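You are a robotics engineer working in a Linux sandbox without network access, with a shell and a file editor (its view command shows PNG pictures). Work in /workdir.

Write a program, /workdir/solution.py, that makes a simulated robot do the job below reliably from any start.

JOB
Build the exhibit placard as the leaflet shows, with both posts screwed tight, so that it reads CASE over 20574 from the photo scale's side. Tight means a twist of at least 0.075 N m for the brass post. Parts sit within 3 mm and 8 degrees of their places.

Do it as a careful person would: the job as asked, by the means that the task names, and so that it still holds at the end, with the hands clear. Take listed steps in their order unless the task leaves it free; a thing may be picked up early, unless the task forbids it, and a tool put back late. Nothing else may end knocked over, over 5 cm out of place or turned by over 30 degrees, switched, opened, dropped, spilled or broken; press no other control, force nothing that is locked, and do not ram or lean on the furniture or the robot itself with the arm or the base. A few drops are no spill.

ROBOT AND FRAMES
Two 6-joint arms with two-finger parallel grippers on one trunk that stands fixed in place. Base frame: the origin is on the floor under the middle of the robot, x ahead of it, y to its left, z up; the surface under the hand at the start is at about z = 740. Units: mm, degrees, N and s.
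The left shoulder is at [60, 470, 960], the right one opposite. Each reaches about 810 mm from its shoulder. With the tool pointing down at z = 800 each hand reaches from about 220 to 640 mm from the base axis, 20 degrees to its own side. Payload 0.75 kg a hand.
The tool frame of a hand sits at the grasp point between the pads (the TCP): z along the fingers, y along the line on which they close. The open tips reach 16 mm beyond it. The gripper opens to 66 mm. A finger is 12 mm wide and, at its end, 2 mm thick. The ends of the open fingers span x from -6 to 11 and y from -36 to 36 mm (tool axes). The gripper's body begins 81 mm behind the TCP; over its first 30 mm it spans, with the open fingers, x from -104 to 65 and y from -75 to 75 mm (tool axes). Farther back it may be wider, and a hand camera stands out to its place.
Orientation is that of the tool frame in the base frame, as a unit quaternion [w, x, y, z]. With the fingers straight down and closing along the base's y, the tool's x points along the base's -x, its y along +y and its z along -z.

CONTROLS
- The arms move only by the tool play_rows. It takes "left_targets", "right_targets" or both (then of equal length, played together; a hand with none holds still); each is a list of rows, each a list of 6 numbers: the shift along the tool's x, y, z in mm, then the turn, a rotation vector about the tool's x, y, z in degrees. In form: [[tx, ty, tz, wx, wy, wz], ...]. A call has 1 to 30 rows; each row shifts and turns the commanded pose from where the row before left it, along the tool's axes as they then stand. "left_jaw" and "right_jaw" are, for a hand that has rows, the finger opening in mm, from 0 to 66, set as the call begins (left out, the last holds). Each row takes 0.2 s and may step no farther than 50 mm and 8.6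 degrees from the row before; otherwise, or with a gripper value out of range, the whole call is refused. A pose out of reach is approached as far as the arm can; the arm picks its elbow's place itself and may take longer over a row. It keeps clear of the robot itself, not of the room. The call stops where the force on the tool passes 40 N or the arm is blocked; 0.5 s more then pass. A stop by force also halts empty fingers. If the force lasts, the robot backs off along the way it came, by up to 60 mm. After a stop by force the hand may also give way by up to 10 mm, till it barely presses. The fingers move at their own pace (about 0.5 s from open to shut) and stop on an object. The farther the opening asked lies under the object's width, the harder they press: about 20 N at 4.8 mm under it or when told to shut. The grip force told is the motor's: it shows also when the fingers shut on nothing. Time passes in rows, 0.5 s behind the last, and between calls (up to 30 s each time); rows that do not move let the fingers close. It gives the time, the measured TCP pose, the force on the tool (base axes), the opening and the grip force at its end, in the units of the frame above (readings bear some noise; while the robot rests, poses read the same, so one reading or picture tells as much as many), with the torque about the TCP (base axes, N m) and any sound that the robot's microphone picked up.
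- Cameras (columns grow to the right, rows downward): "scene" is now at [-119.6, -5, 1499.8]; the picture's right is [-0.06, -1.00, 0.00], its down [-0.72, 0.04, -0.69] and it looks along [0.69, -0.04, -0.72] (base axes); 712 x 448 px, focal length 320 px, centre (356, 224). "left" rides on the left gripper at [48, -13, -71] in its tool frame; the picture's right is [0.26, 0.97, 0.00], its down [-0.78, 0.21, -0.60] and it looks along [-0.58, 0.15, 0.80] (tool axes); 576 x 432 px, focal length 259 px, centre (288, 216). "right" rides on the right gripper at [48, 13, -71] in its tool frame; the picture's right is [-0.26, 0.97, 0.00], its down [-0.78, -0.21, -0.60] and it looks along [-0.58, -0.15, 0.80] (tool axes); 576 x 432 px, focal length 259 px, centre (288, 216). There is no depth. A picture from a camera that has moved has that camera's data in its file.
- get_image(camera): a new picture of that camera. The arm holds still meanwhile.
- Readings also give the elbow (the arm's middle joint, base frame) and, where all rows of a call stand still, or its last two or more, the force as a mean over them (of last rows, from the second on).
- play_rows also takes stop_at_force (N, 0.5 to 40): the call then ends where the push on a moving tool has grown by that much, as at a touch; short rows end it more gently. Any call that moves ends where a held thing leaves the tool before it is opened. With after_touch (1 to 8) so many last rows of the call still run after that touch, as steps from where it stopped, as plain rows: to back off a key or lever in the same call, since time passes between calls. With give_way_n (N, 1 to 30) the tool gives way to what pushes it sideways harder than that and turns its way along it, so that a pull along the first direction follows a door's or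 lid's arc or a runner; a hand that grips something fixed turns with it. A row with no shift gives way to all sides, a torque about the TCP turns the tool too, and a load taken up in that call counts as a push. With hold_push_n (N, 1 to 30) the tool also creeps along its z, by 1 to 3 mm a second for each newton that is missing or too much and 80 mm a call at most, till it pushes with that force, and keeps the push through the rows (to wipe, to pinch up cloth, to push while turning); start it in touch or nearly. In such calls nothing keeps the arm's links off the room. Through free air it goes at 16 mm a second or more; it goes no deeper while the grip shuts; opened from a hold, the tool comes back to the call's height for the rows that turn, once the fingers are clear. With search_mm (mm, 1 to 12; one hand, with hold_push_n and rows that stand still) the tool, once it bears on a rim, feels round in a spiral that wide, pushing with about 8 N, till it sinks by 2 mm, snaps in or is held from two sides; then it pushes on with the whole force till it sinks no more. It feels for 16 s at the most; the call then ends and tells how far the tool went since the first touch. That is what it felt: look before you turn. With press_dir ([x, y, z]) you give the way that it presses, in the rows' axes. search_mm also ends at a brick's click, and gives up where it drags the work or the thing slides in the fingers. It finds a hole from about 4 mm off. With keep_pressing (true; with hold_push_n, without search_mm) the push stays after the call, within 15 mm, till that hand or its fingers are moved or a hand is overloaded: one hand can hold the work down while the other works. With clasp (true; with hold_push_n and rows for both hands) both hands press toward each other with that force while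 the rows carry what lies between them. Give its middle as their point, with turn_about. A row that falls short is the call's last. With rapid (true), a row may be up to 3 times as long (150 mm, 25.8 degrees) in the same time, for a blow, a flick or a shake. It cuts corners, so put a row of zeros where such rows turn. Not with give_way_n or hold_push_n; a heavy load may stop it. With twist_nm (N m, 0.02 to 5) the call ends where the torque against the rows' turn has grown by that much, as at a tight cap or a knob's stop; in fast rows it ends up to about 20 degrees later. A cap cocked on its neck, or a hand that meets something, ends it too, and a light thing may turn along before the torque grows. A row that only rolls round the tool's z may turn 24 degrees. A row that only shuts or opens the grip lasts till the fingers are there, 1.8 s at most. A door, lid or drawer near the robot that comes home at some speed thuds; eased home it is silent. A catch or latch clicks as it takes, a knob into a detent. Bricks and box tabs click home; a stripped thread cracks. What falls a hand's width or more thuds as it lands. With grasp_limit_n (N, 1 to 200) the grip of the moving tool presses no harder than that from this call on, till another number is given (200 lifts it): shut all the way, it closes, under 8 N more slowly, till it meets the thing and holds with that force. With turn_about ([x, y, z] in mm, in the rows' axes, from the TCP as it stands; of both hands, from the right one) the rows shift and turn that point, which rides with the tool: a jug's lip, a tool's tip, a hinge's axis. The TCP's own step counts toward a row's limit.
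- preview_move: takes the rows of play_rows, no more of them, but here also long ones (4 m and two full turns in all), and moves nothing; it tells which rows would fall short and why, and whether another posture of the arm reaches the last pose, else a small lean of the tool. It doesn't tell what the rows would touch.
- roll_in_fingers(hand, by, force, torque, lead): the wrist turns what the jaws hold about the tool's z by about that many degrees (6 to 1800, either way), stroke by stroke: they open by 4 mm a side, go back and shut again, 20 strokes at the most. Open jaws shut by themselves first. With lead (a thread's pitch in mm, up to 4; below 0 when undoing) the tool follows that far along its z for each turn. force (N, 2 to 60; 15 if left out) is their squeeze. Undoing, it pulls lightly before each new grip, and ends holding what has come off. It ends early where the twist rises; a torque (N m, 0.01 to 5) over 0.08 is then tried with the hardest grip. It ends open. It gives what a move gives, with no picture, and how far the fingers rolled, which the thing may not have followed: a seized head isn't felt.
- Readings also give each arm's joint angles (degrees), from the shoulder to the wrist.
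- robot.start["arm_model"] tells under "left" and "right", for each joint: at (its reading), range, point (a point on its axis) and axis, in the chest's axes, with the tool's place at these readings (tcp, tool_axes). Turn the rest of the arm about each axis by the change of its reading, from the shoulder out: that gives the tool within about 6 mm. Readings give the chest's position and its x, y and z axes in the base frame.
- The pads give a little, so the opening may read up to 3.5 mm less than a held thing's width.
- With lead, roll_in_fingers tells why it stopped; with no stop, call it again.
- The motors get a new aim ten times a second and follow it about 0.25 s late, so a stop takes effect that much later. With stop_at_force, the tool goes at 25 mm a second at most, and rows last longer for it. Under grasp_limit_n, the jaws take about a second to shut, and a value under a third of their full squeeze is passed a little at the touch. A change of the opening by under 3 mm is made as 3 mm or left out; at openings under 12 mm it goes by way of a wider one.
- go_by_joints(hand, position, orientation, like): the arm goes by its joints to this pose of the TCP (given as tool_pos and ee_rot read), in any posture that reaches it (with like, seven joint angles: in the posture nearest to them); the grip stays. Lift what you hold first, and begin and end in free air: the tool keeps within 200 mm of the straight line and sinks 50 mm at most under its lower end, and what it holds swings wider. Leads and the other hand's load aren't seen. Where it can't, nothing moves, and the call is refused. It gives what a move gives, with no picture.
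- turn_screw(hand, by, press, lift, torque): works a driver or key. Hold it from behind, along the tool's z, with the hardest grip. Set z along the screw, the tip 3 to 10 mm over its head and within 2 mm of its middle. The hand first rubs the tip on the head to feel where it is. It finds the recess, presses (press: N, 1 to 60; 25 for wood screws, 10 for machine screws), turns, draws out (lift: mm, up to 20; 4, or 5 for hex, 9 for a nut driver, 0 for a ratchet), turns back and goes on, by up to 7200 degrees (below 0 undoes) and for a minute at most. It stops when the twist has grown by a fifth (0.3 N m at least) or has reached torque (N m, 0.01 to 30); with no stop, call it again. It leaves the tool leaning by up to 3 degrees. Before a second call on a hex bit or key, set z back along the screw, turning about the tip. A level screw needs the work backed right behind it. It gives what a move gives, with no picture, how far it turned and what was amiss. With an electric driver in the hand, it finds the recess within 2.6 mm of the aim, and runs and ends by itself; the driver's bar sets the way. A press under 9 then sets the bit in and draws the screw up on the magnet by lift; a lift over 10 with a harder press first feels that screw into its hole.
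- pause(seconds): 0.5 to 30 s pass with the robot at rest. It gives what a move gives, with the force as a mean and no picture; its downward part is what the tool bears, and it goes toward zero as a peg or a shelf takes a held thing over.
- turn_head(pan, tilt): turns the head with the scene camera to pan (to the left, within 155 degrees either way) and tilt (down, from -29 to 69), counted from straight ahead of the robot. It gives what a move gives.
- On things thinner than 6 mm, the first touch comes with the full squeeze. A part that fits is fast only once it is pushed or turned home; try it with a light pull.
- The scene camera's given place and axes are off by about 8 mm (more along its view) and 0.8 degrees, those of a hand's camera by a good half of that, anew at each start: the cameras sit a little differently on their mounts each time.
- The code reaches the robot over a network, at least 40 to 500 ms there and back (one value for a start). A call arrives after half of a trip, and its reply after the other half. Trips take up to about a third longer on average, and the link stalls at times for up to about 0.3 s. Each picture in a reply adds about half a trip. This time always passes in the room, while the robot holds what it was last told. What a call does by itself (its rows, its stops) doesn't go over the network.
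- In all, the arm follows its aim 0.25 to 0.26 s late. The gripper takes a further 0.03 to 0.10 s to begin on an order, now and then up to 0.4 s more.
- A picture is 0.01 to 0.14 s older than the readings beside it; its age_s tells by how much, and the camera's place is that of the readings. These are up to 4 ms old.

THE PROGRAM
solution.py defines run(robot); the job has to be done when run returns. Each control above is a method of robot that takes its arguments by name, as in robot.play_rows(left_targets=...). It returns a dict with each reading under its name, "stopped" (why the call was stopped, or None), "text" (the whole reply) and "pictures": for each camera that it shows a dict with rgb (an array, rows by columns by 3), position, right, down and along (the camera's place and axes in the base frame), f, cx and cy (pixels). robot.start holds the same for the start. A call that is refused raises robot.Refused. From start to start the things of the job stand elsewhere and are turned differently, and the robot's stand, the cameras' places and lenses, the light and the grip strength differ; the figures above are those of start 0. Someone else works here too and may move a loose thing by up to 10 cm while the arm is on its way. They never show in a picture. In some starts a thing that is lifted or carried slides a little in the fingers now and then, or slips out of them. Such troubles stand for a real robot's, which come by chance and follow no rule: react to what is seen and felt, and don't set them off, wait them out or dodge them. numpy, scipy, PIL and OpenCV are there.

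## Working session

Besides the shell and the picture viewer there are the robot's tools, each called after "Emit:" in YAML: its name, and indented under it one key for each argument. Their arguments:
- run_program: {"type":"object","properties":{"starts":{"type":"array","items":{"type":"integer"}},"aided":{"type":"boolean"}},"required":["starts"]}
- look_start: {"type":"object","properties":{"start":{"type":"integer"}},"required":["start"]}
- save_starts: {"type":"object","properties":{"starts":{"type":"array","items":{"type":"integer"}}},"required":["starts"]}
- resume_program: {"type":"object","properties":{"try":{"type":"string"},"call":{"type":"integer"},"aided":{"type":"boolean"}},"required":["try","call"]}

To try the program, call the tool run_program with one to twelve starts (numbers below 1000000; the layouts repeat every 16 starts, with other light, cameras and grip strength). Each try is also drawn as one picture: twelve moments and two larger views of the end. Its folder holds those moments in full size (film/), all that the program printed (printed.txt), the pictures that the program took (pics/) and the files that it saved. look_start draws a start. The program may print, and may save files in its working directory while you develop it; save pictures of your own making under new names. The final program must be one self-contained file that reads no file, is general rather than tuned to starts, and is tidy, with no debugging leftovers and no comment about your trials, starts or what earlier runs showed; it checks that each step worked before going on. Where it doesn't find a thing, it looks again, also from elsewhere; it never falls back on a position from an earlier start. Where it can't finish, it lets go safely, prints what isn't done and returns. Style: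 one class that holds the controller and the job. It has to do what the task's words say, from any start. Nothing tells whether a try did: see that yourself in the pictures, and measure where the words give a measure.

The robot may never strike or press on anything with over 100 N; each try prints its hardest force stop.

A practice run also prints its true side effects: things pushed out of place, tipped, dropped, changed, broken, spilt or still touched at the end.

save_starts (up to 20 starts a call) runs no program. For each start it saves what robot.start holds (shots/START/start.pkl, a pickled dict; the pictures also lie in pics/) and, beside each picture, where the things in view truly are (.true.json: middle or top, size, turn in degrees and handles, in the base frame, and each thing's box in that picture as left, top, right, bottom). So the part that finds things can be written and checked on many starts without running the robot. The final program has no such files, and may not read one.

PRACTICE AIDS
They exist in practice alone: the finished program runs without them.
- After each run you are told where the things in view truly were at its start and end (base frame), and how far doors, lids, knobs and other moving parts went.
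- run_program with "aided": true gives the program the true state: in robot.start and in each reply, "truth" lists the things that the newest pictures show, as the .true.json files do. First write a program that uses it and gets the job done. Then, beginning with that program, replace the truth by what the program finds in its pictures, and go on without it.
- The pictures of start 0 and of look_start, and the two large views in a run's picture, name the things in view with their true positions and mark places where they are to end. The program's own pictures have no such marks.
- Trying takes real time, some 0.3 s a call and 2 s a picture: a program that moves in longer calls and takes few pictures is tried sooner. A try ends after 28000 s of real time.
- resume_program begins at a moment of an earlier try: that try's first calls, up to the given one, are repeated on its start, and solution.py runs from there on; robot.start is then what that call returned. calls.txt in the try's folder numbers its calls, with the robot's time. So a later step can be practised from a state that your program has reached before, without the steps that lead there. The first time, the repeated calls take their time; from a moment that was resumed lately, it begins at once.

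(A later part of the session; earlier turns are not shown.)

```bash
cd /workdir && cat src/c_pictures* src/d_state*
```

```text
# ---------------------------------------------------------------- pictures

def pixels(view, points):
    """Where points given in the camera's frame lie in its picture."""
    return points[..., :2] / np.maximum(points[..., 2:], 1e-3) * view.f + view.centre


def sample(image, uv):
    flat = uv.reshape(len(uv), -1, 2).astype(np.float32)
    values = cv2.remap(image, flat[..., 0], flat[..., 1], cv2.INTER_LINEAR, borderMode=cv2.BORDER_REPLICATE)
    return values.reshape(uv.shape[:-1] + image.shape[2:])


def look_up(image, uv):
    """The nearest pixels' values; places beyond the picture read as its border."""
    rows, columns = image.shape[:2]
    return image[np.clip(uv[..., 1] + .5, 0, rows - 1).astype(int), np.clip(uv[..., 0] + .5, 0, columns - 1).astype(int)]


def project(view, T, edges):
    """Edges of a part posed at T from the camera: points, pixels, outward normals, and which show."""
    sight = unit(inv(T)[..., None, :3, 3] - edges[:, :3])
    first = ((sight * edges[:, 6:9]).sum(-1) > .03) | ~edges[:, 6:9].any(1)
    second = (sight * edges[:, 9:12]).sum(-1) > .03
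    out = unit(np.cross(edges[:, 3:6], sight)) * np.where(first, 1., -1.)[..., None]
    points = apply(T, edges[:, :3] + edges[:, 13:] * out)
    normals = unit((out @ np.swapaxes(T[..., :3, :3], -1, -2))[..., :2])
    uv = pixels(view, points)
    return points, uv, normals, (first != second) & (points[..., 2] > 15) & look_up(view.free, uv)


def edge_slopes(view, T, points, normals):
    """How far each edge point moves along its normal for a small twist of the part."""
    push = np.c_[normals, -(normals * points[:, :2]).sum(1) / points[:, 2]] * view.f / points[:, 2:]
    return np.c_[push @ T[:3, :3], RAD * np.cross(points - T[:3, 3], push) @ T[:3, :3]]


def find_edges(view, uv, normals, tints, reach):
    """The offset of the best edge along each normal, and how far it can be trusted."""
    steps = np.arange(-reach - 2.5, reach + 2.6, .5)
    along = np.c_[-normals[:, 1], normals[:, 0]]
    places = (uv[:, None, None] + steps[:, None, None] * normals[:, None, None]
              + np.array([-1., 0, 1])[:, None] * along[:, None, None])
    colours = sample(view.image, places).mean(2)
    level = np.einsum("nsc,nmc->nsm", np.log(colours + 10), TINTS[tints])
    drops = (level[:, 2:-6] - level[:, 6:-2]).max(2)
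    drop = drops[:, 1:-1]
    peak = (drop >= drops[:, :-2]) & (drop > drops[:, 2:])
    merit = peak * np.minimum(drop, .25 + .15 * drop) * np.exp(-.5 * (steps[5:-5] / reach) ** 2)
    each, best = np.arange(len(uv)), merit.argmax(1)
    around = colours[each[:, None], best[:, None] + np.arange(11)]
    profile = np.einsum("nsc,nc->ns", around, around[:, 2] - around[:, 8])
    slope = profile[:, :-4] - profile[:, 4:]
    top = slope[:, 1:-1].argmax(1) + 1
    a, b, c = (slope[each, top + k] for k in (-1, 0, 1))
    offset = steps[best + top + 2] + np.clip(.25 * (a - c) / np.minimum(a - 2 * b + c, -1e-6), -.5, .5)
    strength = merit[each, best]
    return offset, (strength > .05) * np.minimum(strength / .2, 1)


def edge_maps(view, tint, spread):
    """For eight directions, how near each pixel is to an edge of that tint that faces that way."""
    if (tint, spread) not in view.maps:
        level = np.log(cv2.GaussianBlur(view.image, (0, 0), view.blur) + 10) @ TINTS[tint].T
        gx, gy = (-cv2.Sobel(level, cv2.CV_32F, *order) / 8 for order in ((1, 0), (0, 1)))
        size = np.hypot(gx, gy) + 1e-6
        strength = np.clip((size - .015) / .05, 0, 1) * view.free[..., None]
        disc = cv2.getStructuringElement(cv2.MORPH_ELLIPSE, (spread | 1, spread | 1))
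        layers = []
        for angle in np.arange(8) * np.pi / 4:
            facing = np.clip(((gx * np.cos(angle) + gy * np.sin(angle)) / size - .75) / .15, 0, 1)
            layer = (255 * strength * facing).astype(np.uint8)
            layer = cv2.dilate(np.maximum(layer[..., 0], layer[..., 1]), disc)
            layers.append(cv2.GaussianBlur(layer, (0, 0), spread / 2.5))
        view.maps[tint, spread] = np.array(layers)
    return view.maps[tint, spread]


def edge_support(view, T, edges, spread):
    """For each pose, the share of the part's edges that the picture bears out."""
    _, uv, normals, shown = project(view, T, edges)
    rows, columns = view.free.shape
    u, v = np.clip(uv[..., 0] + .5, 0, columns - 1).astype(int), np.clip(uv[..., 1] + .5, 0, rows - 1).astype(int)
    way = np.round(np.arctan2(normals[..., 1], normals[..., 0]) * 4 / np.pi).astype(int) % 8
    support = np.zeros(u.shape)
    for tint in np.unique(edges[:, 12]).astype(int):
        k = edges[:, 12] == tint
        support[:, k] = edge_maps(view, tint, spread)[way[:, k], v[:, k], u[:, k]] / 255
    count = shown.sum(1)
    return (support * shown).sum(1) / (.7 * count + .3 * count.max() + 1)


def some_edges(edges, rng, count=140):
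    """A sample of edge points in which a part's short sides count as well as its long ones."""
    way = abs(edges[:, 3:6]).argmax(1)
    return edges[np.argsort(rng.exponential(size=len(edges)) * np.bincount(way)[way])[:count]]


def search(view, T, edges, cover, rng, count=1500):
    """The likeliest twists of a part from T, best first, within the given covariance."""
    edges = some_edges(edges, rng)
    root = np.linalg.cholesky(cover + 1e-6 * np.eye(6))
    guesses, scatter = rng.normal(size=(count, 6)) * 1.25, .45
    for spread in (9, 6, 6, 3, 3):
        merit = edge_support(view, T @ twist(guesses @ root.T), edges, spread) - .006 * norm(guesses) ** 2
        best = guesses[np.argsort(-merit)[:20]]
        guesses = np.vstack([best, np.repeat(best, 20, 0) + rng.normal(size=(400, 6)) * scatter
                             * rng.uniform(.2, 1, (400, 1))])
        scatter *= .6
    return best @ root.T


def fit_edges(view, T, edges, cover, start, reaches):
    """Draws a part's edges onto the picture's, starting at a twist from the expected pose T."""
    prior, change = np.linalg.inv(cover + 1e-6 * np.eye(6)), np.array(start, float)
    for reach in reaches:
        now = T @ twist(change)
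        points, uv, normals, shown = project(view, now, edges)
        if shown.sum() < 10:
            return None
        offset, trust = find_edges(view, uv[shown], normals[shown], edges[shown, 12].astype(int), reach)
        slopes = edge_slopes(view, now, points[shown], normals[shown])
        slopes[:, :3] = slopes[:, :3] @ twist(change)[:3, :3].T
        wanted = offset + slopes @ change
        for share in (.7, .45, .3, .25):
            miss = wanted - slopes @ change
            weights = trust / (1 + (miss / (share * max(reach, 3))) ** 2) ** 2 / (.4 + shown.sum() / 250)
            weight = slopes.T @ (slopes * weights[:, None])
            pull = slopes.T @ (weights * wanted)
            change = np.linalg.solve(weight + prior, pull)
    agrees = (trust > 0) & (abs(wanted - slopes @ change) < 1.2)
    return Record(change=change, weight=weight, pull=pull, share=agrees.mean(), count=agrees.sum(),
                  surprise=change @ prior @ change, uv=uv[shown], agrees=agrees)


def coloured(view, colour, table):
    """Which pixels have at least the given tints, counted from the table's colour."""
    smooth = cv2.GaussianBlur(view.image, (0, 0), view.blur)
    return (np.log((smooth + 10) / (table + 10)) @ MIXES.T > colour).all(-1)


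def shadow(view, solid):
    """The pixels that boxes, given in the camera's frame, cover."""
    covered = np.zeros(view.free.shape, np.uint8)
    for frame, half in zip(*solid):
        corners = apply(frame, np.stack(grid(*[(-1, 1)] * 3), -1) * (half + 2))
        if corners[:, 2].max() > 20:
            corners[:, 2] = np.maximum(corners[:, 2], 20)
            cv2.fillConvexPoly(covered, cv2.convexHull(pixels(view, corners).round().astype(np.int32)), 1)
    return covered > 0


def glyph_image(glyph):
    """A glyph as dark strokes, 24 pixels high."""
    canvas = np.zeros((200, 200), np.uint8)
    cv2.putText(canvas, glyph, (40, 150), cv2.FONT_HERSHEY_SIMPLEX, 4, 255, 14)
    x, y, width, height = cv2.boundingRect(canvas)
    width_wanted = 16 if glyph.isdigit() else 24 if glyph in "CA" else 20
    ink = cv2.resize(canvas[y:y + height, x:x + width], (width_wanted, 24), interpolation=cv2.INTER_AREA)
    return -cv2.GaussianBlur(np.pad(ink, [[1], [13 - width_wanted // 2]]).astype(np.float32), (0, 0), .8)


def finger_mask(view, mount, gap):
    """Which pixels of a hand camera's picture look past its own fingers."""
    free = np.ones(view.free.shape, np.uint8)
    for side in (-1, 1):
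        corners = np.vstack([FINGER_CORNERS, FINGER_KNUCKLE])
        uv = pixels(view, apply(inv(mount), (corners + Y * gap / 2) * [1, side, 1]))
        far = [uv[1] + (uv[3] - uv[1]) * 4, uv[0] + (uv[2] - uv[0]) * 8]
        for hull in (uv[:4], uv[3:]):
            cv2.fillConvexPoly(free, cv2.convexHull(np.vstack([hull, far]).clip(-9000, 9000).astype(np.int32)), 0)
    return cv2.erode(free, np.ones((7, 7), np.uint8)) > 0


# ---------------------------------------------------------------- the controller and the job

Setback = RuntimeError


class PlacardBuilder:
    """Keeps one joint estimate of the arms, cameras and parts, and builds the placard with it."""

    def __init__(self, robot):
        self.robot, self.reading = robot, robot.start
        self.rng = np.random.default_rng(0)
        self.cover = np.zeros((0, 0))
        self.links, self.arms = [], {}
        self.stand, self.unseen, self.kits, self.area, self.upset = boxes(), boxes(), KITS, WORK_AREA, False
        self.scene = self.new_link(np.eye(4), [5, 5, 9, .6, .6, .6])
        for hand in HANDS:
            shoulder = shift(*np.round(self.reading["chest position"]) + [60, 470 * SIDE[hand], 0])
            tool = self.read_tool(hand)
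            given = inv(tool) @ self.given_camera(self.reading["pictures"][hand])
            self.arms[hand] = Record(
                hand=hand, shoulder=shoulder, command=tool, synced=False, held=None,
                q=inverse(inv(shoulder) @ tool), trim=np.zeros(6), way=np.zeros(6), gap=OPEN, force=np.zeros(3),
                stand=self.new_link(shift(z=-4) @ shoulder, [4, 4, 4, .6, .6, .6]),
                zero=self.new_link(np.zeros(6), [.8, .8, .8, 2.6, 2.2, 2.2]),
                play=self.new_link(np.eye(4), [.8, .8, .8, .25, .25, .25]),
                mount=self.new_link(given, [3.5, 3.5, 7, .45, .45, .45]))
        self.parts = [Record(kind=kind, shape=SHAPES[kind], parent=None, link=self.new_link(np.eye(4), np.zeros(6)),
                             found=False, measured=False, placed=False, astray=False, marks=0, looks=0,
                             failures=0, turned=0, twist=0)
                      for kind in SHAPES for _ in range(COUNTS.get(kind, 1))]
        self.base = self.parts[0]

    # ------------------------------------------------------------ the estimate

    def new_link(self, value, sigmas):
        """Adds six unknowns to the estimate: a pose, or the zero errors of an arm's joints."""
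        first = len(self.cover)
        link = Record(value=value, slot=slice(first, first + 6), sigmas=np.array(sigmas, float))
        self.cover = np.pad(self.cover, (0, 6))
        self.cover[link.slot, link.slot] = np.diag(link.sigmas ** 2)
        self.links.append(link)
        return link

    def loosen(self, link, sigmas, keep=1.):
        """Makes a link less certain; `keep` is the share of its old error that remains."""
        self.cover[link.slot] *= keep
        self.cover[:, link.slot] *= keep
        self.cover[link.slot, link.slot] += np.diag(np.square(sigmas)) if np.ndim(sigmas) == 1 else sigmas

    def through(self, start, link):
        """Extends a pose, with its slopes in the unknowns, by one link."""
        T, slopes = start[0] @ link.value, start[1].copy()
        slopes[:, link.slot] += adjoint(T)
        return T, slopes

    def locate(self, thing):
        """The world pose of an arm's tool, a part or the world (None), with its slopes."""
        if thing is None:
            return np.eye(4), np.zeros((6, len(self.cover)))
        if not hasattr(thing, "hand"):
            return self.through(self.locate(thing.parent), thing.link)
        stand, slopes = self.through(self.locate(None), thing.stand)
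        q = thing.q + thing.zero.value
        tool = stand @ forward(q)
        slopes[:, thing.zero.slot] = adjoint(tool) @ joint_slopes(q)
        return self.through((tool, slopes), thing.play)

    def where(self, thing):
        return self.locate(thing)[0]

    def camera(self, view):
        if view.arm:
            return self.through(self.locate(view.arm), view.arm.mount)
        return self.through((view.given, self.locate(None)[1]), self.scene)

    @staticmethod
    def relative(frame, thing):
        """A located thing's pose from a located frame, with the slopes of a twist of the thing."""
        return inv(frame[0]) @ thing[0], adjoint(inv(thing[0])) @ (thing[1] - frame[1])

    def learn(self, slopes, weight, pull, floor):
        """Takes in a measured twist, given by its normal equations, with `floor` as its least covariance."""
        spread = self.cover @ slopes.T
        gain = spread @ np.linalg.inv(np.eye(6) + weight @ (slopes @ spread + floor))
        change = gain @ pull
        self.cover -= gain @ weight @ spread.T
        self.cover = (self.cover + self.cover.T) / 2
        for link in self.links:
            step = change[link.slot]
            link.value = link.value + step if link.value.ndim == 1 else link.value @ twist(step)

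    def attach(self, part, parent, T, sigmas):
        """From now on the part rides with `parent`, at about T from it."""
        part.parent, part.link.value = parent, T
        self.loosen(part.link, sigmas, keep=0)

    def levelled(self, part, sigmas):
        """The covariance of a part for errors given in the world's axes."""
        carry = np.kron(np.eye(2), self.where(part)[:3, :3].T) * sigmas
        return carry @ carry.T

    def stand_at(self, part, T, sigmas):
        """From now on the part stands by itself, at about T."""
        self.attach(part, None, T, np.zeros(6))
        self.loosen(part.link, self.levelled(part, sigmas))

    def reframe(self, part, T):
        """Moves a part's frame by a turn that leaves its outline the same."""
        carry, slot = adjoint(inv(T)), part.link.slot
        self.cover[slot] = carry @ self.cover[slot]
        self.cover[:, slot] = self.cover[:, slot] @ carry.T
        part.link.value = part.link.value @ T

    def every(self, kind):
        return [part for part in self.parts if part.kind == kind]

    # ------------------------------------------------------------ readings

    def read_tool(self, hand):
        w, x, y, z = self.reading[hand + "_ee_rot"]
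        return pose(Rotation.from_quat([x, y, z, w]).as_matrix(), self.reading[hand + "_tool_pos"])

    @staticmethod
    def given_camera(picture):
        axes = np.array([picture["right"], picture["down"], picture["along"]]).T
< truncated lines 300-343 >
...arm as it stands."""
        elbow = arm.stand.value @ link_frames(arm.q + arm.zero.value)[2]
        return joined([moved(self.where(arm), gripper_boxes(arm.hand, arm.gap)), moved(elbow, FOREARM_BOX)])

    def part_solids(self, but=()):
        return joined(moved(self.where(part), part.shape.solid) for part in self.parts
                      if part.found and not any(part is other for other in but))

    def screened(self, view, part, eyes, points):
        """For each eye, which points of a part lie behind another part or the other arm."""
        holder = [other for other in self.parts if other.found and (other is part.parent or other.kind == "block")]
        screens = joined([self.part_solids(but=[part] + holder)]
                         + [self.arm_solid(arm) for arm in self.arms.values() if arm is not view.arm])
        seat = joined([moved(self.where(other), other.shape.solid) for other in holder if other is not part]
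                      + [self.stand])
        return [hidden(eye, points, screens, 1.5) | hidden(eye, points, seat, -.3) for eye in eyes]

    def match(self, view, T, edges, cover):
        """The best fit of edges that are expected at T from the camera, or None."""
        points, _, normals, shown = project(view, T, edges)
        if shown.sum() < 12:
            return None
        slopes = edge_slopes(view, T, points[shown], normals[shown])
        doubt = np.sqrt(np.percentile(np.einsum("ni,ij,nj->n", slopes, cover, slopes), 85))
        fits = [fit_edges(view, T, edges, cover, np.zeros(6), (6, 4, 3, 2))]
        if doubt > 2 or not fits[0] or fits[0].share < .7:
            starts = search(view, T, edges, cover, self.rng, 3000 if doubt > 8 else 800)
            fits += [fit_edges(view, T, edges, cover, start, (4, 3, 2, 2)) for start in starts[[0, 3, 9]]]
        fits = [fit for fit in fits if fit and fit.count >= 12]
        most = max([fit.count for fit in fits], default=1)
        return max(fits, key=lambda fit: fit.share + .3 * fit.count / most - .004 * fit.surprise, default=None)

    def track(self, view, part, need=.55, stray=None, within=None):
        """Measures a part in a picture. True if it is there, False if not, None if out of sight.

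        `stray` is the covariance of a sudden shift that the part may have had since it was last seen,
        and `within` that of where it lies in this picture, if that is known.
        """
        camera, located = self.camera(view), self.locate(part)
        T, slopes = self.relative(camera, located)
        edges = part.shape.edges
        edges = edges[~self.screened(view, part, [camera[0][:3, 3]], apply(located[0], edges[:, :3]))[0]]
        if project(view, T, edges)[3].sum() < 20:
            return None
        sight = np.r_[inv(T)[:3, 3], 0, 0, 0] * part.shape.depth_doubt
        nod = np.r_[0, 0, 0, unit(np.cross(Z, sight[:3]))] * (5 if part.kind == "post" else 0)
        floor = (np.diag([.15, .15, .15, .1, .1, .1]) ** 2 * max(1, norm(T[:3, 3]) / 200) ** 2
                 + np.outer(sight, sight) + np.outer(nod, nod))
        cover = floor + (slopes @ self.cover @ slopes.T if within is None else within)
        fit = self.match(view, T, edges, cover)
        if fit and (fit.share < need or fit.surprise > 45):
            fit = None
        if stray is not None and (not fit or fit.share < .93):
            wide = self.match(view, T, edges, cover + stray)
            if wide and wide.count >= 24 and wide.share > (fit.share + .07 + 3 / wide.count if fit else need + .05):
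                self.loosen(part.link, stray)
                fit = wide
        if fit:
            self.learn(slopes, fit.weight, fit.pull, floor)
            if part.kind in TILES and view.arm:
                self.read_marks(view, part, T @ twist(fit.change))
            part.measured |= bool(view.arm and within is None and fit.share > .72 and fit.count > .3 * len(part.shape.edges))
        return bool(fit)

    def relocate(self, view, part, need=.5):
        """Tracks a part that may have been nudged."""
        return self.track(view, part, need, self.levelled(part, NUDGED))

    def find_fingers(self, arm):
        """Finds the camera's true place on the gripper from the outline of the fingers."""
        view = self.picture(arm)
        view.free = view.inside
        T, slopes = self.relative(self.camera(view), self.locate(arm))
        fit = self.match(view, T, finger_edges(arm.gap), slopes @ self.cover @ slopes.T + .01 * np.eye(6))
        found = fit is not None and fit.share > .7
        if found:
            self.learn(slopes, fit.weight, fit.pull, .05 ** 2 * np.eye(6))
        return found

    def workable(self, points):
        return ((points[:, :2] > self.area[0]) & (points[:, :2] < self.area[1])).all(1)

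    def discover(self, view, open_pixels, shape, rests, tumbled=False, count=16000):
        """The pose at which a picture best bears out a shape on pixels of its colour, and how well it does.

        The shape lies on the table in one of the rests, or if `tumbled` askew on or against other things.
        """
        camera, draw = self.camera(view)[0], self.rng
        standing = joined([DESK] + [moved(self.where(part), part.shape.solid) for part in self.parts
                                    if part.found and part.parent is None and part.kind != "block"])
        frames, halves = shape.solid
        boxed = np.arange(40) % len(frames)
        inner = frames[boxed] @ shift(*(draw.permuted(np.linspace([-.85] * 3, .85, 40), axis=0) * halves[boxed]).T)
        inner, edges, length = inner[:, :3, 3], some_edges(shape.edges, draw), abs(inner[:, 0, 3]).max()

        def colour_merit(poses):
            filled = look_up(open_pixels, pixels(view, apply(inv(camera) @ poses, inner))).mean(1)
            filled *= self.workable(poses[:, :3, 3])
            k = filled > .2
            filled[k] *= ((clearance(poses[k, None] @ frames, halves, standing, 0.) > -6)
                          & ~hidden(camera[:3, 3], apply(poses[k], inner.mean(0)) + 12 * Z, joined([standing, self.kits])))
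            return np.minimum(filled / shape.fill, .8 + .2 * filled)

        rays = (np.argwhere(open_pixels)[:, ::-1] - view.centre) / view.f @ camera[:3, :2].T + camera[:3, 2]
        rays /= np.minimum(rays[:, 2:], -.05)
        rays = rays[self.workable(camera[:3, 3] + rays * (TABLE + 30 - camera[2, 3]))]
        if len(rays) < 12:
            return None, 0
        poses = turn(Z, draw.uniform(0, 360, count)) @ draw.choice(rests, count)
        if tumbled:
            lean = turn(Z, draw.uniform(0, 360, count)) @ turn(X, draw.uniform(0, 1, count) ** 2 * 50)
            poses = shift(z=draw.uniform(0, 1, count) ** 2 * 90) @ lean @ poses
        shown = (poses @ shift(*draw.choice(inner, count).T))[:, :3, 3]
        spots = camera[:3, 3] + draw.choice(rays, count) * (TABLE + shown[:, 2:] - camera[2, 3])
        poses = shift(*(spots - shown).T[:2], TABLE) @ poses
        poses = poses[colour_merit(poses) > .45][:2500, None]
        if not len(poses):
            return None, 0
        rounds = ((9, 1, 100), (7, 1, 50), (7, .7, 30), (5, .5, 16), (5, .4, 8), (3, .25, 4))
        for spread, scatter, kept in [*np.repeat(rounds, 1 + 2 * tumbled, 0), (3, 0, 1)]:
            flat = poses.reshape(-1, 4, 4)
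            merit = (edge_support(view, inv(camera) @ flat, edges, int(spread)) * colour_merit(flat)).reshape(len(poses), -1)
            best = poses[np.arange(len(poses)), merit.argmax(1)][np.argsort(-merit.max(1))[:int(kept)], None]
            size = (len(best), max(12, 400 // int(kept)))
            x, y, spin, slide, near, pitch, roll = draw.normal(size=(7, *size)) * draw.uniform(.1, 1, size) * scatter
            spin = spin * 600 / (norm(halves).max() + 10) + 180 * (draw.random(size) < .15)
            middle = apply(best, inner.mean(0))
            jolt = shift(7 * x, 7 * y) @ turn(Z, spin)
            if tumbled:
                nearer = unit(camera[:3, 3] - middle) * near[..., None] * 15
                jolt = pose(place=nearer) @ jolt @ turn(X, 12 * roll) @ turn(Y, 12 * pitch)
            jolted = pose(place=middle) @ jolt @ pose(place=-middle) @ best
            poses = np.concatenate([best, jolted @ shift(slide * length * .7 * (shape is not BARE_POST))], 1)
        return best[0, 0], merit.max()

    def best_guess(self, view, open_pixels, missing):
        """Where a picture shows one of some like parts, or a pair of them: shape, pose and whether tumbled."""
        kind = missing[0].kind
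        usual, loose = (POST_PAIR if kind == "post" and missing[1:] else SHAPES[kind],
                        BARE_POST if kind == "post" else SHAPES[kind])
        ways = [(usual, usual.rests[:1], False), (loose, loose.rests[1:], False), (loose, loose.rests, True)]
        ways = ways[:1 if not self.upset or len(loose.rests) == 1 else 3 if view.arm else 2]
        poses, merits = zip(*[self.discover(view, open_pixels, *way) for way in ways])
        best = np.argmax(np.array(merits) - [0, .03, .09][:len(ways)])
        self.merit = merits
        return ways[best][0], poses[best] if merits[best] > .45 else None, ways[best][2]

    def find_missing(self, view):
        """Looks in a picture for the parts whose places aren't known."""
        back = inv(self.camera(view)[0])
        spots = pixels(view, apply(back, np.stack(grid(*np.linspace(*self.area, 40).T, [TABLE]), -1)))
        spots = spots[look_up(view.free, spots)]
        for kind, usual in SHAPES.items() if len(spots) > 20 else ():
            missing = [part for part in self.every(kind) if not part.found]
            if not missing or view.arm and kind in SCENERY:
                continue
            alike = [moved(self.where(other), other.shape.solid) for other in self.parts
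                     if other.found and other.shape.edges[0, 12] == usual.edges[0, 12]]
            taken = joined(alike + [self.arm_solid(arm) for arm in self.arms.values() if arm is not view.arm])
            open_pixels = coloured(view, usual.colour, np.median(look_up(view.image, spots), 0))
            open_pixels &= view.free & ~shadow(view, moved(back, taken))
            for _ in range(len(missing) + 2):
                shape, T, tumbled = self.best_guess(view, open_pixels, missing)
                if T is None:
                    break
                for part, x in zip(missing, (-PAIR, PAIR) if shape is POST_PAIR else [0]):
                    part.shape = usual if shape is POST_PAIR else shape
                    self.adopt(view, part, T @ shift(x), tumbled)
                missing = [part for part in missing if not part.found]
                if not missing:
                    break
                open_pixels &= ~shadow(view, moved(back @ T, shape.solid))

    def adopt(self, view, part, T, tumbled):
        """Takes a discovered pose as a part's, if the part's edges fit there."""
        block, eye = self.every("block")[0], self.camera(view)[0][:3, 3]
        on_block = block.found and (abs(apply(inv(self.where(block)), T[:3, 3])[:2]) < (85, 75)).all()
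        if part.kind in TILES and on_block and not tumbled:
            T = shift(*(eye - T[:3, 3]) * (7 if tilt(T) < 30 else 16) / (eye[2] - T[2, 3])) @ T
        lean = 20 if tumbled else 2 if part.kind == "post" else .1
        height = 20 if tumbled else 1.5 if on_block else .2
        part.measured, part.marks, part.looks, part.astray = False, 0, int(bool(view.arm)), self.upset
        self.stand_at(part, T, [30, 30, height, lean, lean, 15])
        sight = np.r_[apply(inv(T), eye), 0, 0, 0] * .05
        within = self.levelled(part, [4, 4, 2, 1, 1, 4]) + tumbled * (np.outer(sight, sight) + 12 * np.eye(6))
        part.found = bool(self.track(view, part, .7 if view.arm else .5, within=within))
        if part is self.base and part.found and not self.upset:
            self.kits, self.area = moved(shift(y=T[1, 3]), KITS), WORK_AREA + [0, T[1, 3]]

    def weigh_bar(self, view, bar):
        """Adds what a picture tells of which way up a bar lies, and rights its frame."""
        centre = bar.shape.solid[0][0]
        flip, T = centre @ turn(X, 180) @ inv(centre), inv(self.camera(view)[0]) @ self.where(bar)
        fits = [fit_edges(view, way, bar.shape.edges, np.eye(6), np.zeros(6), (3, 2)) for way in (T, T @ flip)]
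        if all(fits):
            bar.marks += np.subtract(*[2 * fit.count - len(fit.agrees) for fit in fits])
        if bar.marks < 0:
            self.reframe(bar, flip)
            bar.marks = -bar.marks

    def read_marks(self, view, tile, T):
        """Adds what a picture tells of a tile's glyph, for each way round that the tile may be."""
        glyphs, eye = TEXT[tile.kind], self.camera(view)[0][:3, 3]
        tile.marks = tile.marks + np.zeros((len(glyphs), len(FLIPS)))
        across, down = np.meshgrid(np.arange(-15.5, 16) / 24, np.arange(-15.5, 16) / 24)
        for (k, flip), (middle, right, up, size) in itertools.product(enumerate(FLIPS), MARKS):
            points = apply(T @ flip, middle + size * (across[..., None] * right - down[..., None] * up))
            core, sight = points[5:27:3, 5:27:3].reshape(-1, 3), apply(T @ flip, middle)
            facing = -unit(sight) @ (T @ flip)[:3, :3] @ np.cross(right, up)
            weight = min((facing * size * view.f / norm(sight) - 7) / 10, 1)
            if weight <= 0 or facing < .2 or not look_up(view.free, pixels(view, core)).all():
                continue
            if self.screened(view, tile, [eye], apply(self.camera(view)[0], core))[0].any():
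                continue
            grey = np.log(sample(view.image, pixels(view, points))[..., :2].mean(-1) + 10)
            likeness = np.array([cv2.matchTemplate(grey, glyph_image(glyph), cv2.TM_CCOEFF_NORMED).max()
                                 for glyph in glyphs])
            contrast = np.ptp(np.percentile(grey[5:-5, 7:-7], (8, 92)))
            self.dbg(view, tile, k, size, grey, likeness, contrast, weight)
            if contrast < .22:
                tile.marks[:, k] -= .4 * weight
            elif likeness.max() > .55:
                tile.marks[:, k] += weight * (likeness - .45)

    def read_row(self, kind):
        """Gives each tile of a kind its place in the text, the flip that rights it, and how sure those are."""
        tiles = self.every(kind)
        marks = np.array([tile.marks + np.zeros((len(tiles), len(FLIPS))) for tile in tiles])
        marks[[not tile.astray for tile in tiles], :, 2:] = -9
        orders = np.array(list(itertools.permutations(range(len(tiles)))))
        totals = marks.max(2)[np.arange(len(tiles)), orders].sum(1)
        for i, (tile, place) in enumerate(zip(tiles, orders[totals.argmax()])):
            second, first = np.sort(marks[i, place])[-2:]
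            tile.place, tile.flip = place, marks[i, place].argmax()
            tile.sureness = min(first - second, totals.max() - totals[orders[:, i] != place].max(), first + .1)
        return sorted(tiles, key=lambda tile: tile.place)
```

```bash
cd /workdir && sed -n 122,172p src/d_state.py; cat src/e_motion.py src/f_travel.py src/f_u_survey.py
```

```text
    @staticmethod
    def given_camera(picture):
        axes = np.array([picture["right"], picture["down"], picture["along"]]).T
        return pose(Rotation.from_matrix(axes).as_matrix(), picture["position"])

    def read_joints(self, arm):
        """The joint angles that fit both the rounded joint readings and the tool reading."""
        flip = -SIDE[arm.hand]
        q = np.delete(self.reading[arm.hand + "_joint angles"], 2) * [flip, 1, 1, flip, 1, flip]
        slopes, miss = joint_slopes(q), untwist(inv(arm.shoulder @ forward(q)) @ self.read_tool(arm.hand))
        return q + np.linalg.solve(slopes.T @ slopes + 2.5 * np.eye(6), slopes.T @ miss)

    def note_joints(self, arm):
        """Takes in the readings. What was known of the joints' play fades as they move or take load."""
        q, force = self.read_joints(arm), np.array(self.reading[arm.hand + "_force"])
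        keep = np.exp(-norm(q - arm.q) / 40 - max(norm(force - arm.force) - 3, 0) / 80)
        arm.play.value = twist(keep * untwist(arm.play.value))
        self.loosen(arm.play, arm.play.sigmas * np.sqrt(1 - keep ** 2), keep)
        for link in (arm.stand, arm.zero):
            self.loosen(link, link.sigmas * .02 * np.sqrt(1 - keep))
        arm.q, arm.force = q, force

    def call(self, control, **arguments):
        self.reading = getattr(self.robot, control)(**arguments)
        for hand, arm in self.arms.items():
            self.note_joints(arm)
            arm.gap = self.reading[hand + "_finger_gap"]
        return self.reading

    # ------------------------------------------------------------ seeing

    def picture(self, arm=None):
        """A new picture from that arm's camera, or from the scene camera."""
        name = arm.hand if arm else "scene"
        picture = self.robot.get_image(camera=name)["pictures"][name]
        view = Record(arm=arm, image=np.asarray(picture["rgb"], np.float32), f=picture["f"], maps={},
                      centre=np.array([picture["cx"], picture["cy"]]) - .5, given=self.given_camera(picture),
                      blur=1.1 if arm else .7)
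        view.free = np.pad(np.ones(np.array(view.image.shape[:2]) - 8, bool), 4)
        if arm:
            view.inside = view.free.copy()
            view.free &= finger_mask(view, arm.mount.value, arm.gap)
            arm.view = view
        return view

    def arm_solid(self, arm):
        """Boxes round an arm's gripper and forearm as it stands."""
        elbow = arm.stand.value @ link_frames(arm.q + arm.zero.value)[2]
        return joined([moved(self.where(arm), gripper_boxes(arm.hand, arm.gap)), moved(elbow, FOREARM_BOX)])

    # ------------------------------------------------------------ moving

    def joints_for(self, arm, T):
        """The joint readings at which the tool truly stands at T."""
        return inverse(inv(arm.stand.value) @ T @ inv(arm.play.value)) - arm.zero.value

    def tool_at(self, arm, q):
        return arm.stand.value @ forward(q + arm.zero.value) @ arm.play.value

    def command(self, arm, targets, jaw=None, **options):
        """Plays commanded poses as rows. True if the arm went through with them."""
        rows, last = [], arm.command
        for target in targets:
            step = untwist(inv(last) @ target)
            count = int(max(norm(step[:3]) / 48, norm(step[3:]) / 8.3)) + 1
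            for following in between(last, target, np.arange(1, count + 1) / count):
                rows.append(untwist(inv(last) @ following).tolist())
                last = following
        if jaw is not None:
            options[arm.hand + "_jaw"] = float(jaw)
        for chunk in np.array_split(rows, (len(rows) + 29) // 30):
            reply = self.call("play_rows", **{arm.hand + "_targets": chunk.tolist()}, **options)
            if reply["stopped"] or "out of reach" in reply["text"]:
                arm.command, arm.way, arm.synced = self.read_tool(arm.hand), np.zeros(6), False
                return False
        arm.command = last
        return True

    def sync(self, arm):
        """Makes the robot's command known, by a short move up. The tool must be in free air."""
        if arm.synced:
            return
        T = self.within_reach(arm, shift(z=10) @ self.read_tool(arm.hand))
        x, y, z, w = Rotation.from_matrix(T[:3, :3]).as_quat()
        try:
            self.call("go_by_joints", hand=arm.hand, position=T[:3, 3].tolist(), orientation=[w, x, y, z],
                      like=self.reading[arm.hand + "_joint angles"])
        except self.robot.Refused:
            return
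        arm.synced, arm.trim = not self.reading["stopped"], arm.trim * arm.synced
        arm.command = T if arm.synced else self.read_tool(arm.hand)

    def follow(self, arm, path, jaw=None, rest=1, free=True, **options):
        """Leads the joints through the readings in `path`, making up for their sag and friction."""
        targets, last = [], arm.q
        for q in path:
            moves = abs(q - last) > [.03, .08, .1, .15, .15, .15]
            arm.way, last = np.where(moves, np.sign(q - last), arm.way), np.where(moves, q, last)
            sag, friction = joint_give(q)
            targets.append(arm.shoulder @ forward(last + arm.way * friction - sag - arm.trim))
        done = self.command(arm, targets + targets[-1:] * rest, jaw, **options)
        if done and free:
            arm.trim = np.clip(arm.trim + (arm.q - last) * [.9, .9, .9, .6, .6, .8], -TRIM_LIMIT, TRIM_LIMIT)
        return done

    def line(self, arm, T, step=12., **options):
        """Moves the tool straight to T."""
        now = self.where(arm)
        change = untwist(inv(now) @ T)
        count = int(max(norm(change[:3]) / step, norm(change[3:]) * 4 / step)) + 1
        return self.follow(arm, self.joints_for(arm, between(now, T, np.arange(1, count + 1) / count)), **options)

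    def settle(self, arm, T, point=PAD, within=.5, tries=4):
        """Corrects the tool till a point of it lies where T would have it. Gives what is left."""
        for remaining in range(tries, -1, -1):
            error = inv(T) @ self.where(arm)
            miss = T[:3, :3] @ (apply(error, point) - point)
            left = max(norm(miss * [1, 1, .4]), norm(untwist(error)[3:]) * 1.2)
            if left < within or not remaining:
                return left
            self.line(arm, T)

    def set_jaw(self, arm, gap, rows=3):
        self.command(arm, [arm.command] * rows, gap)

    def relax(self, arm):
        """Takes the lead out of the command, so that the arm neither presses nor creeps."""
        arm.way = np.zeros(6)
        self.follow(arm, [arm.q], free=False)

    # ------------------------------------------------------------ free ways

    def obstacles(self, arms, but=()):
        """The room, the given arms and all parts but some, as boxes."""
        return joined([ROOM, self.kits, self.stand, self.unseen, self.part_solids(but), *map(self.arm_solid, arms)])

    def room(self, arm, q, gap, solid=None, enough=40.):
        """The arm's clearance for each of the joint readings q: from the solid, or loaded from all."""
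        links = link_frames(q + arm.zero.value)
        tools = (arm.stand.value @ links[-1] @ arm.play.value)[:, None]
        own = [moved(tools, gripper_boxes(arm.hand, gap)), moved(arm.stand.value @ links[2][:, None], FOREARM_BOX)]
        if solid is None:
            solid = self.obstacles([self.other(arm)], [arm.held])
            own += [moved(tools @ arm.held.link.value, arm.held.shape.solid)] if arm.held else []
        frames, halves = zip(*own)
        return clearance(np.concatenate(frames, 1), np.vstack(halves), solid, enough)

    def other(self, arm):
        return self.arms[OTHER[arm.hand]]

    def within_reach(self, arm, T, limit=594.):
        """The pose T, drawn toward the shoulder if the arm would be stretched there."""
        wrist = T[:3, 3] - WRIST * T[:3, 2] - arm.stand.value[:3, 3]
        excess = norm(wrist[:2]) - np.sqrt(max(limit ** 2 - wrist[2] ** 2, 0))
        return shift(*-unit(wrist[:2]) * max(excess, 0)) @ T

    @staticmethod
    def eased(corners, pace=1.):
        """Joint readings, one for each row, that start and stop gently at each corner."""
        path = []
        for a, b in zip(corners, corners[1:]):
            step = untwist(inv(forward(a)) @ forward(b))
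            size = max(norm(step[:3]) / 26, norm(step[3:]) / 5, abs(b - a).max() / 5.5) / pace
            if size > .02:
                count = int(size) + 2
                path.append(a + np.outer(1 - np.cos(np.arange(1, count + 1) * np.pi / count), b - a) / 2)
        return np.vstack(path) if path else corners[-1][None]

    def travel(self, arm, T, jaw=None, pace=1.):
        """Takes the tool to T on a way that keeps clear of everything known."""
        self.sync(arm)
        gap = max(arm.gap, jaw or 0)
        ends = arm.q, self.joints_for(arm, T)
        near = self.room(arm, np.array(ends), gap)

        def raised(q, height, back=0.):
            tool = shift(z=height) @ self.tool_at(arm, q)
            inward = unit(arm.stand.value[:2, 3] - tool[:2, 3])
            q = self.joints_for(arm, self.within_reach(arm, shift(*inward * back) @ tool))
            return np.clip(q, *JOINT_RANGE)

        lifts = ((0, 0), (45, 0), (90, 0), (150, 0), (210, 0), (90, 90), (180, 120), (270, 120))
        options = sorted(itertools.product(lifts, repeat=2), key=lambda pair: np.sum(pair))
        best = None
        for first, last in options:
            corners = [ends[0], raised(ends[0], *first) if first[0] else ends[0],
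                       raised(ends[1], *last) if last[0] else ends[1], ends[1]]
            path = self.eased(corners, .8)
            places = self.tool_at(arm, np.vstack([ends[0], path]))[:, :3, 3]
            gone = np.cumsum(norm(np.diff(places, axis=0)))
            wanted = np.minimum(np.minimum(near[0] + .15 * gone, near[1] + .15 * (gone[-1] - gone)) - 2, 26)
            spare = (self.room(arm, path, gap, enough=28.) - wanted).min()
            if best is None or spare > best[0]:
                best = spare, corners
            if spare >= 0:
                break
        if best[0] < -18:
            raise Setback("no free way for the %s arm" % arm.hand)
        if not self.follow(arm, self.eased(best[1], pace), jaw, rest=2):
            raise Setback("the %s arm was stopped on its way" % arm.hand)

    def park(self, arm):
        """Draws an arm back to its own side, out of the other's way and the scene camera's view."""
        rest = shift(300, 520 * SIDE[arm.hand], 1030) @ DOWN
        if norm(self.where(arm)[:3, 3] - rest[:3, 3]) > 60:
            self.travel(arm, rest, None if arm.held else OPEN)

    # ------------------------------------------------------------ looking

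    def viewpoint(self, arm, point, parts, distance, elevation, sides, width, count=900):
        """A tool pose from which that arm's camera sees most of the parts round a point, and its merit."""
        draw = self.rng.uniform
        aim = turn(X, -draw(8, 24, count)) @ turn(Y, draw(-12, 12, count))
        cameras = (shift(*point) @ turn(Z, self.rng.choice(sides, count) + draw(-width, width, count))
                   @ turn(Y, 90 - draw(*elevation, count)) @ shift(z=draw(*distance, count)) @ DOWN
                   @ turn(Z, draw(-180, 180, count)) @ aim)
        tools = cameras @ inv(arm.mount.value)
        q = self.joints_for(arm, tools)
        effort = abs(q - arm.q) @ [.012, .012, .012, .006, .008, .005] + np.maximum(tilt(tools @ DOWN) - 45, 0) / 30
        fit = np.flatnonzero(joint_room(q) > 4)
        fit = fit[np.argsort(effort[fit])[:120]]
        fit = fit[self.room(arm, q[fit], OPEN, enough=26.) > 24][:36]
        lens = Record(f=arm.view.f, centre=arm.view.centre, free=arm.view.inside, arm=arm)
        lens.free = cv2.erode((finger_mask(lens, arm.mount.value, OPEN) & lens.free).astype(np.uint8),
                              np.ones((21, 21), np.uint8)) > 0
        merit = -effort[fit]
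        for part in parts:
            T = self.where(part)
            few = part.shape.edges[self.rng.permutation(len(part.shape.edges))[:160]]
            covered = self.screened(lens, part, cameras[fit, :3, 3], apply(T, few[:, :3]))
            for i, camera in enumerate(cameras[fit]):
                points, _, normals, shown = project(lens, inv(camera) @ T, few)
                shown &= ~covered[i]
                slopes = edge_slopes(lens, inv(camera) @ T, points[shown], normals[shown]) * [1, 1, 1, .7, .7, .7]
                merit[i] += np.linalg.slogdet(np.eye(6) + slopes.T @ slopes / 8)[1] / 2 + 2 * shown.mean()
        return (tools[fit[merit.argmax()]], merit.max()) if len(fit) else (None, -np.inf)

    def look(self, point, parts, distance, elevation=(35, 85), sides=(0,), width=180, arms=None):
        """Takes a picture of the parts with the best placed empty hand, from near the given sides if it can."""
        arms = arms or [arm for arm in self.arms.values() if not arm.held]
        for more in range(4):
            ranges = np.multiply(distance, (1, 1 + .4 * more)), np.add(elevation, (-4 * more, 8 * more)).clip(15, 88)
            choices = [(*self.viewpoint(arm, point, parts, *ranges, sides, width + 35 * more), arm) for arm in arms]
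            T, _, arm = max(choices, key=lambda choice: choice[1], default=[None] * 3)
            if T is not None:
                if not any(part is self.other(arm).held for part in parts):
                    self.park(self.other(arm))
                self.travel(arm, T, OPEN)
                return self.picture(arm)
        return None

    # ------------------------------------------------------------ finding the parts

    def calibrate(self):
        """Shows each hand camera its own fingers against the wall."""
        for arm in self.arms.values():
            self.park(arm)
        for arm in self.arms.values():
            self.travel(arm, shift(480, 430 * SIDE[arm.hand], 1130) @ turn(Y, -75) @ DOWN)
            for gap in (66, 46, 26):
                self.set_jaw(arm, gap)
                self.find_fingers(arm)
        self.call("turn_head", pan=0, tilt=50)

    def middle(self, part):
        return (self.where(part) @ part.shape.solid[0][0])[:3, 3]

    def measure_base(self):
        """Looks at the base with each empty hand, which also shows how that arm's readings err."""
        seen = False
        for arm in self.arms.values():
            for distance, x in () if arm.held else (((280, 340), 0), ((240, 280), -90 * SIDE[arm.hand])):
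                view = self.look(apply(self.where(self.base), [x, 0, 20]), [self.base], distance, (50, 85), arms=[arm])
                seen |= bool(view and self.track(view, self.base))
        self.base.found = self.base.measured = seen

    def inspect(self, part):
        """Looks at a part from nearby, and at one that has been astray from both sides. One that isn't there is missing."""
        T, rough = self.where(part), part.astray and not part.measured and not part.looks
        facing = T[:3, 1] if tilt(T) < 45 or tilt(T) > 135 else T[:3, 2]
        sides = np.arctan2(facing[1], facing[0]) / RAD + np.array([0, 180])
        if part.kind == "post":
            angles = {"elevation": (35, 60)}
        elif part.astray and not rough:
            angles = {"elevation": (28, 50), "sides": sides[[part.looks % 2]], "width": 40}
        else:
            angles = {"elevation": (40, 65), "sides": sides, "width": 50} if part.kind in TILES else {}
        part.looks += 1
        view = self.look(self.middle(part), [part], np.add(part.shape.nearness, 50 * rough), **angles)
        if view is None:
            return
        if not part.measured:
            self.loosen(part.link, self.levelled(part, NUDGED * (.22 if part.kind == "post" and not part.astray else 1)))
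        part.found = not rough and (self.relocate if part.measured else self.track)(view, part, .6) is not False
        if part.found and part.astray and part.kind in BARS:
            self.weigh_bar(view, part)
        self.take_in(view, but=part)

    def take_in(self, view, but=None):
        """Measures what else lies near a hand camera, and looks there for what is missing."""
        eye = self.camera(view)[0][:3, 3]
        for part in self.parts:
            wanted = part.found and part is not but and part.parent is None and part.kind not in SCENERY
            if wanted and norm(self.middle(part) - eye) < 300 and (part.measured or part.kind != "scale"):
                self.track(view, part, .75)
        self.find_missing(view)

    def note_parts(self):
        """Rights the tiles' frames by their glyphs, and puts the stand under the two stored posts."""
        for tile in self.read_row("number") + self.read_row("letter"):
            if tile.flip and not tile.placed:
                self.reframe(tile, FLIPS[tile.flip])
                tile.marks, tile.flip = tile.marks[:, np.arange(len(FLIPS)) ^ tile.flip], 0
        feet = [self.where(post)[:2, 3] for post in self.every("post") if post.found and post.shape is not BARE_POST]
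        if len(feet) == 2 and norm(feet[0] - feet[1]) < 80:
            angle = np.arctan2(*(feet[0] - feet[1])[::-1]) / RAD
            self.stand = moved(shift(*np.mean(feet, 0), TABLE) @ turn(Z, angle), boxes((-53, 53, -23, 23, 0, 36)))
        elif feet and not (norm(self.stand[0][:, :2, 3] - feet[0]) < PAIR + 5).any():
            self.stand = moved(shift(*feet[0], TABLE), boxes((-70, 70, -70, 70, 0, 36)))

    def survey(self):
        """Finds every part, measures it from nearby and reads the tiles. What has gone is looked for afresh."""
        for arm in self.arms.values():
            self.park(arm)
        view = self.picture()
        for part in self.parts:
            part.looks = 0
            if part.found and part.parent is None and self.track(view, part, .5) is False:
                part.found = False
        for _ in range(3):
            self.find_missing(view)
        spots = list(np.stack(grid((320, 480, 640), np.linspace(*self.area[:, 1] + (130, -130), 5), [TABLE]), -1))
        spots += [np.r_[self.middle(part)[:2], TABLE] + aside for part in self.parts if self.upset and not part.found
                  for aside in (0, 25 * Y)]
        for _ in range(80):
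            self.note_parts()
            parts = [part for part in self.parts if part.kind not in SCENERY and not hasattr(part.parent, "hand")]
            missing = [part for part in parts if not part.found]
            unsure = [part for part in parts if part.found and part.looks < 3 + part.astray
                      and (not part.measured or part.astray and not part.parent)]
            # The hands stay above whatever may stand where it isn't yet known to.
            height = max([POST + 6 if part.kind == "post" else 52 for part in missing + unsure], default=0)
            self.unseen = boxes((*self.area.T.ravel(), TABLE - 1, TABLE + height))
            if not unsure and not missing:
                unsure = [part for part in parts if part.kind in TILES and part.sureness < .2 and part.looks < 5]
            if self.base.found and not self.base.measured:
                self.measure_base()
            elif unsure:
                hand = min([self.where(arm)[:3, 3] for arm in self.arms.values()], key=lambda place: place[2])
                self.inspect(min(unsure, key=lambda part: (part.kind != "post", norm(self.middle(part) - hand))))
            elif missing and spots:
                spot = spots.pop(norm(np.array(spots) - self.middle(missing[0])).argmin())
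                view = self.look(spot, [], (230, 290), (55, 85))
                if view:
                    self.take_in(view)
            else:
                break
        self.unseen = boxes()
        if missing:
            raise Setback("the %s can't be found" % missing[0].kind)
```

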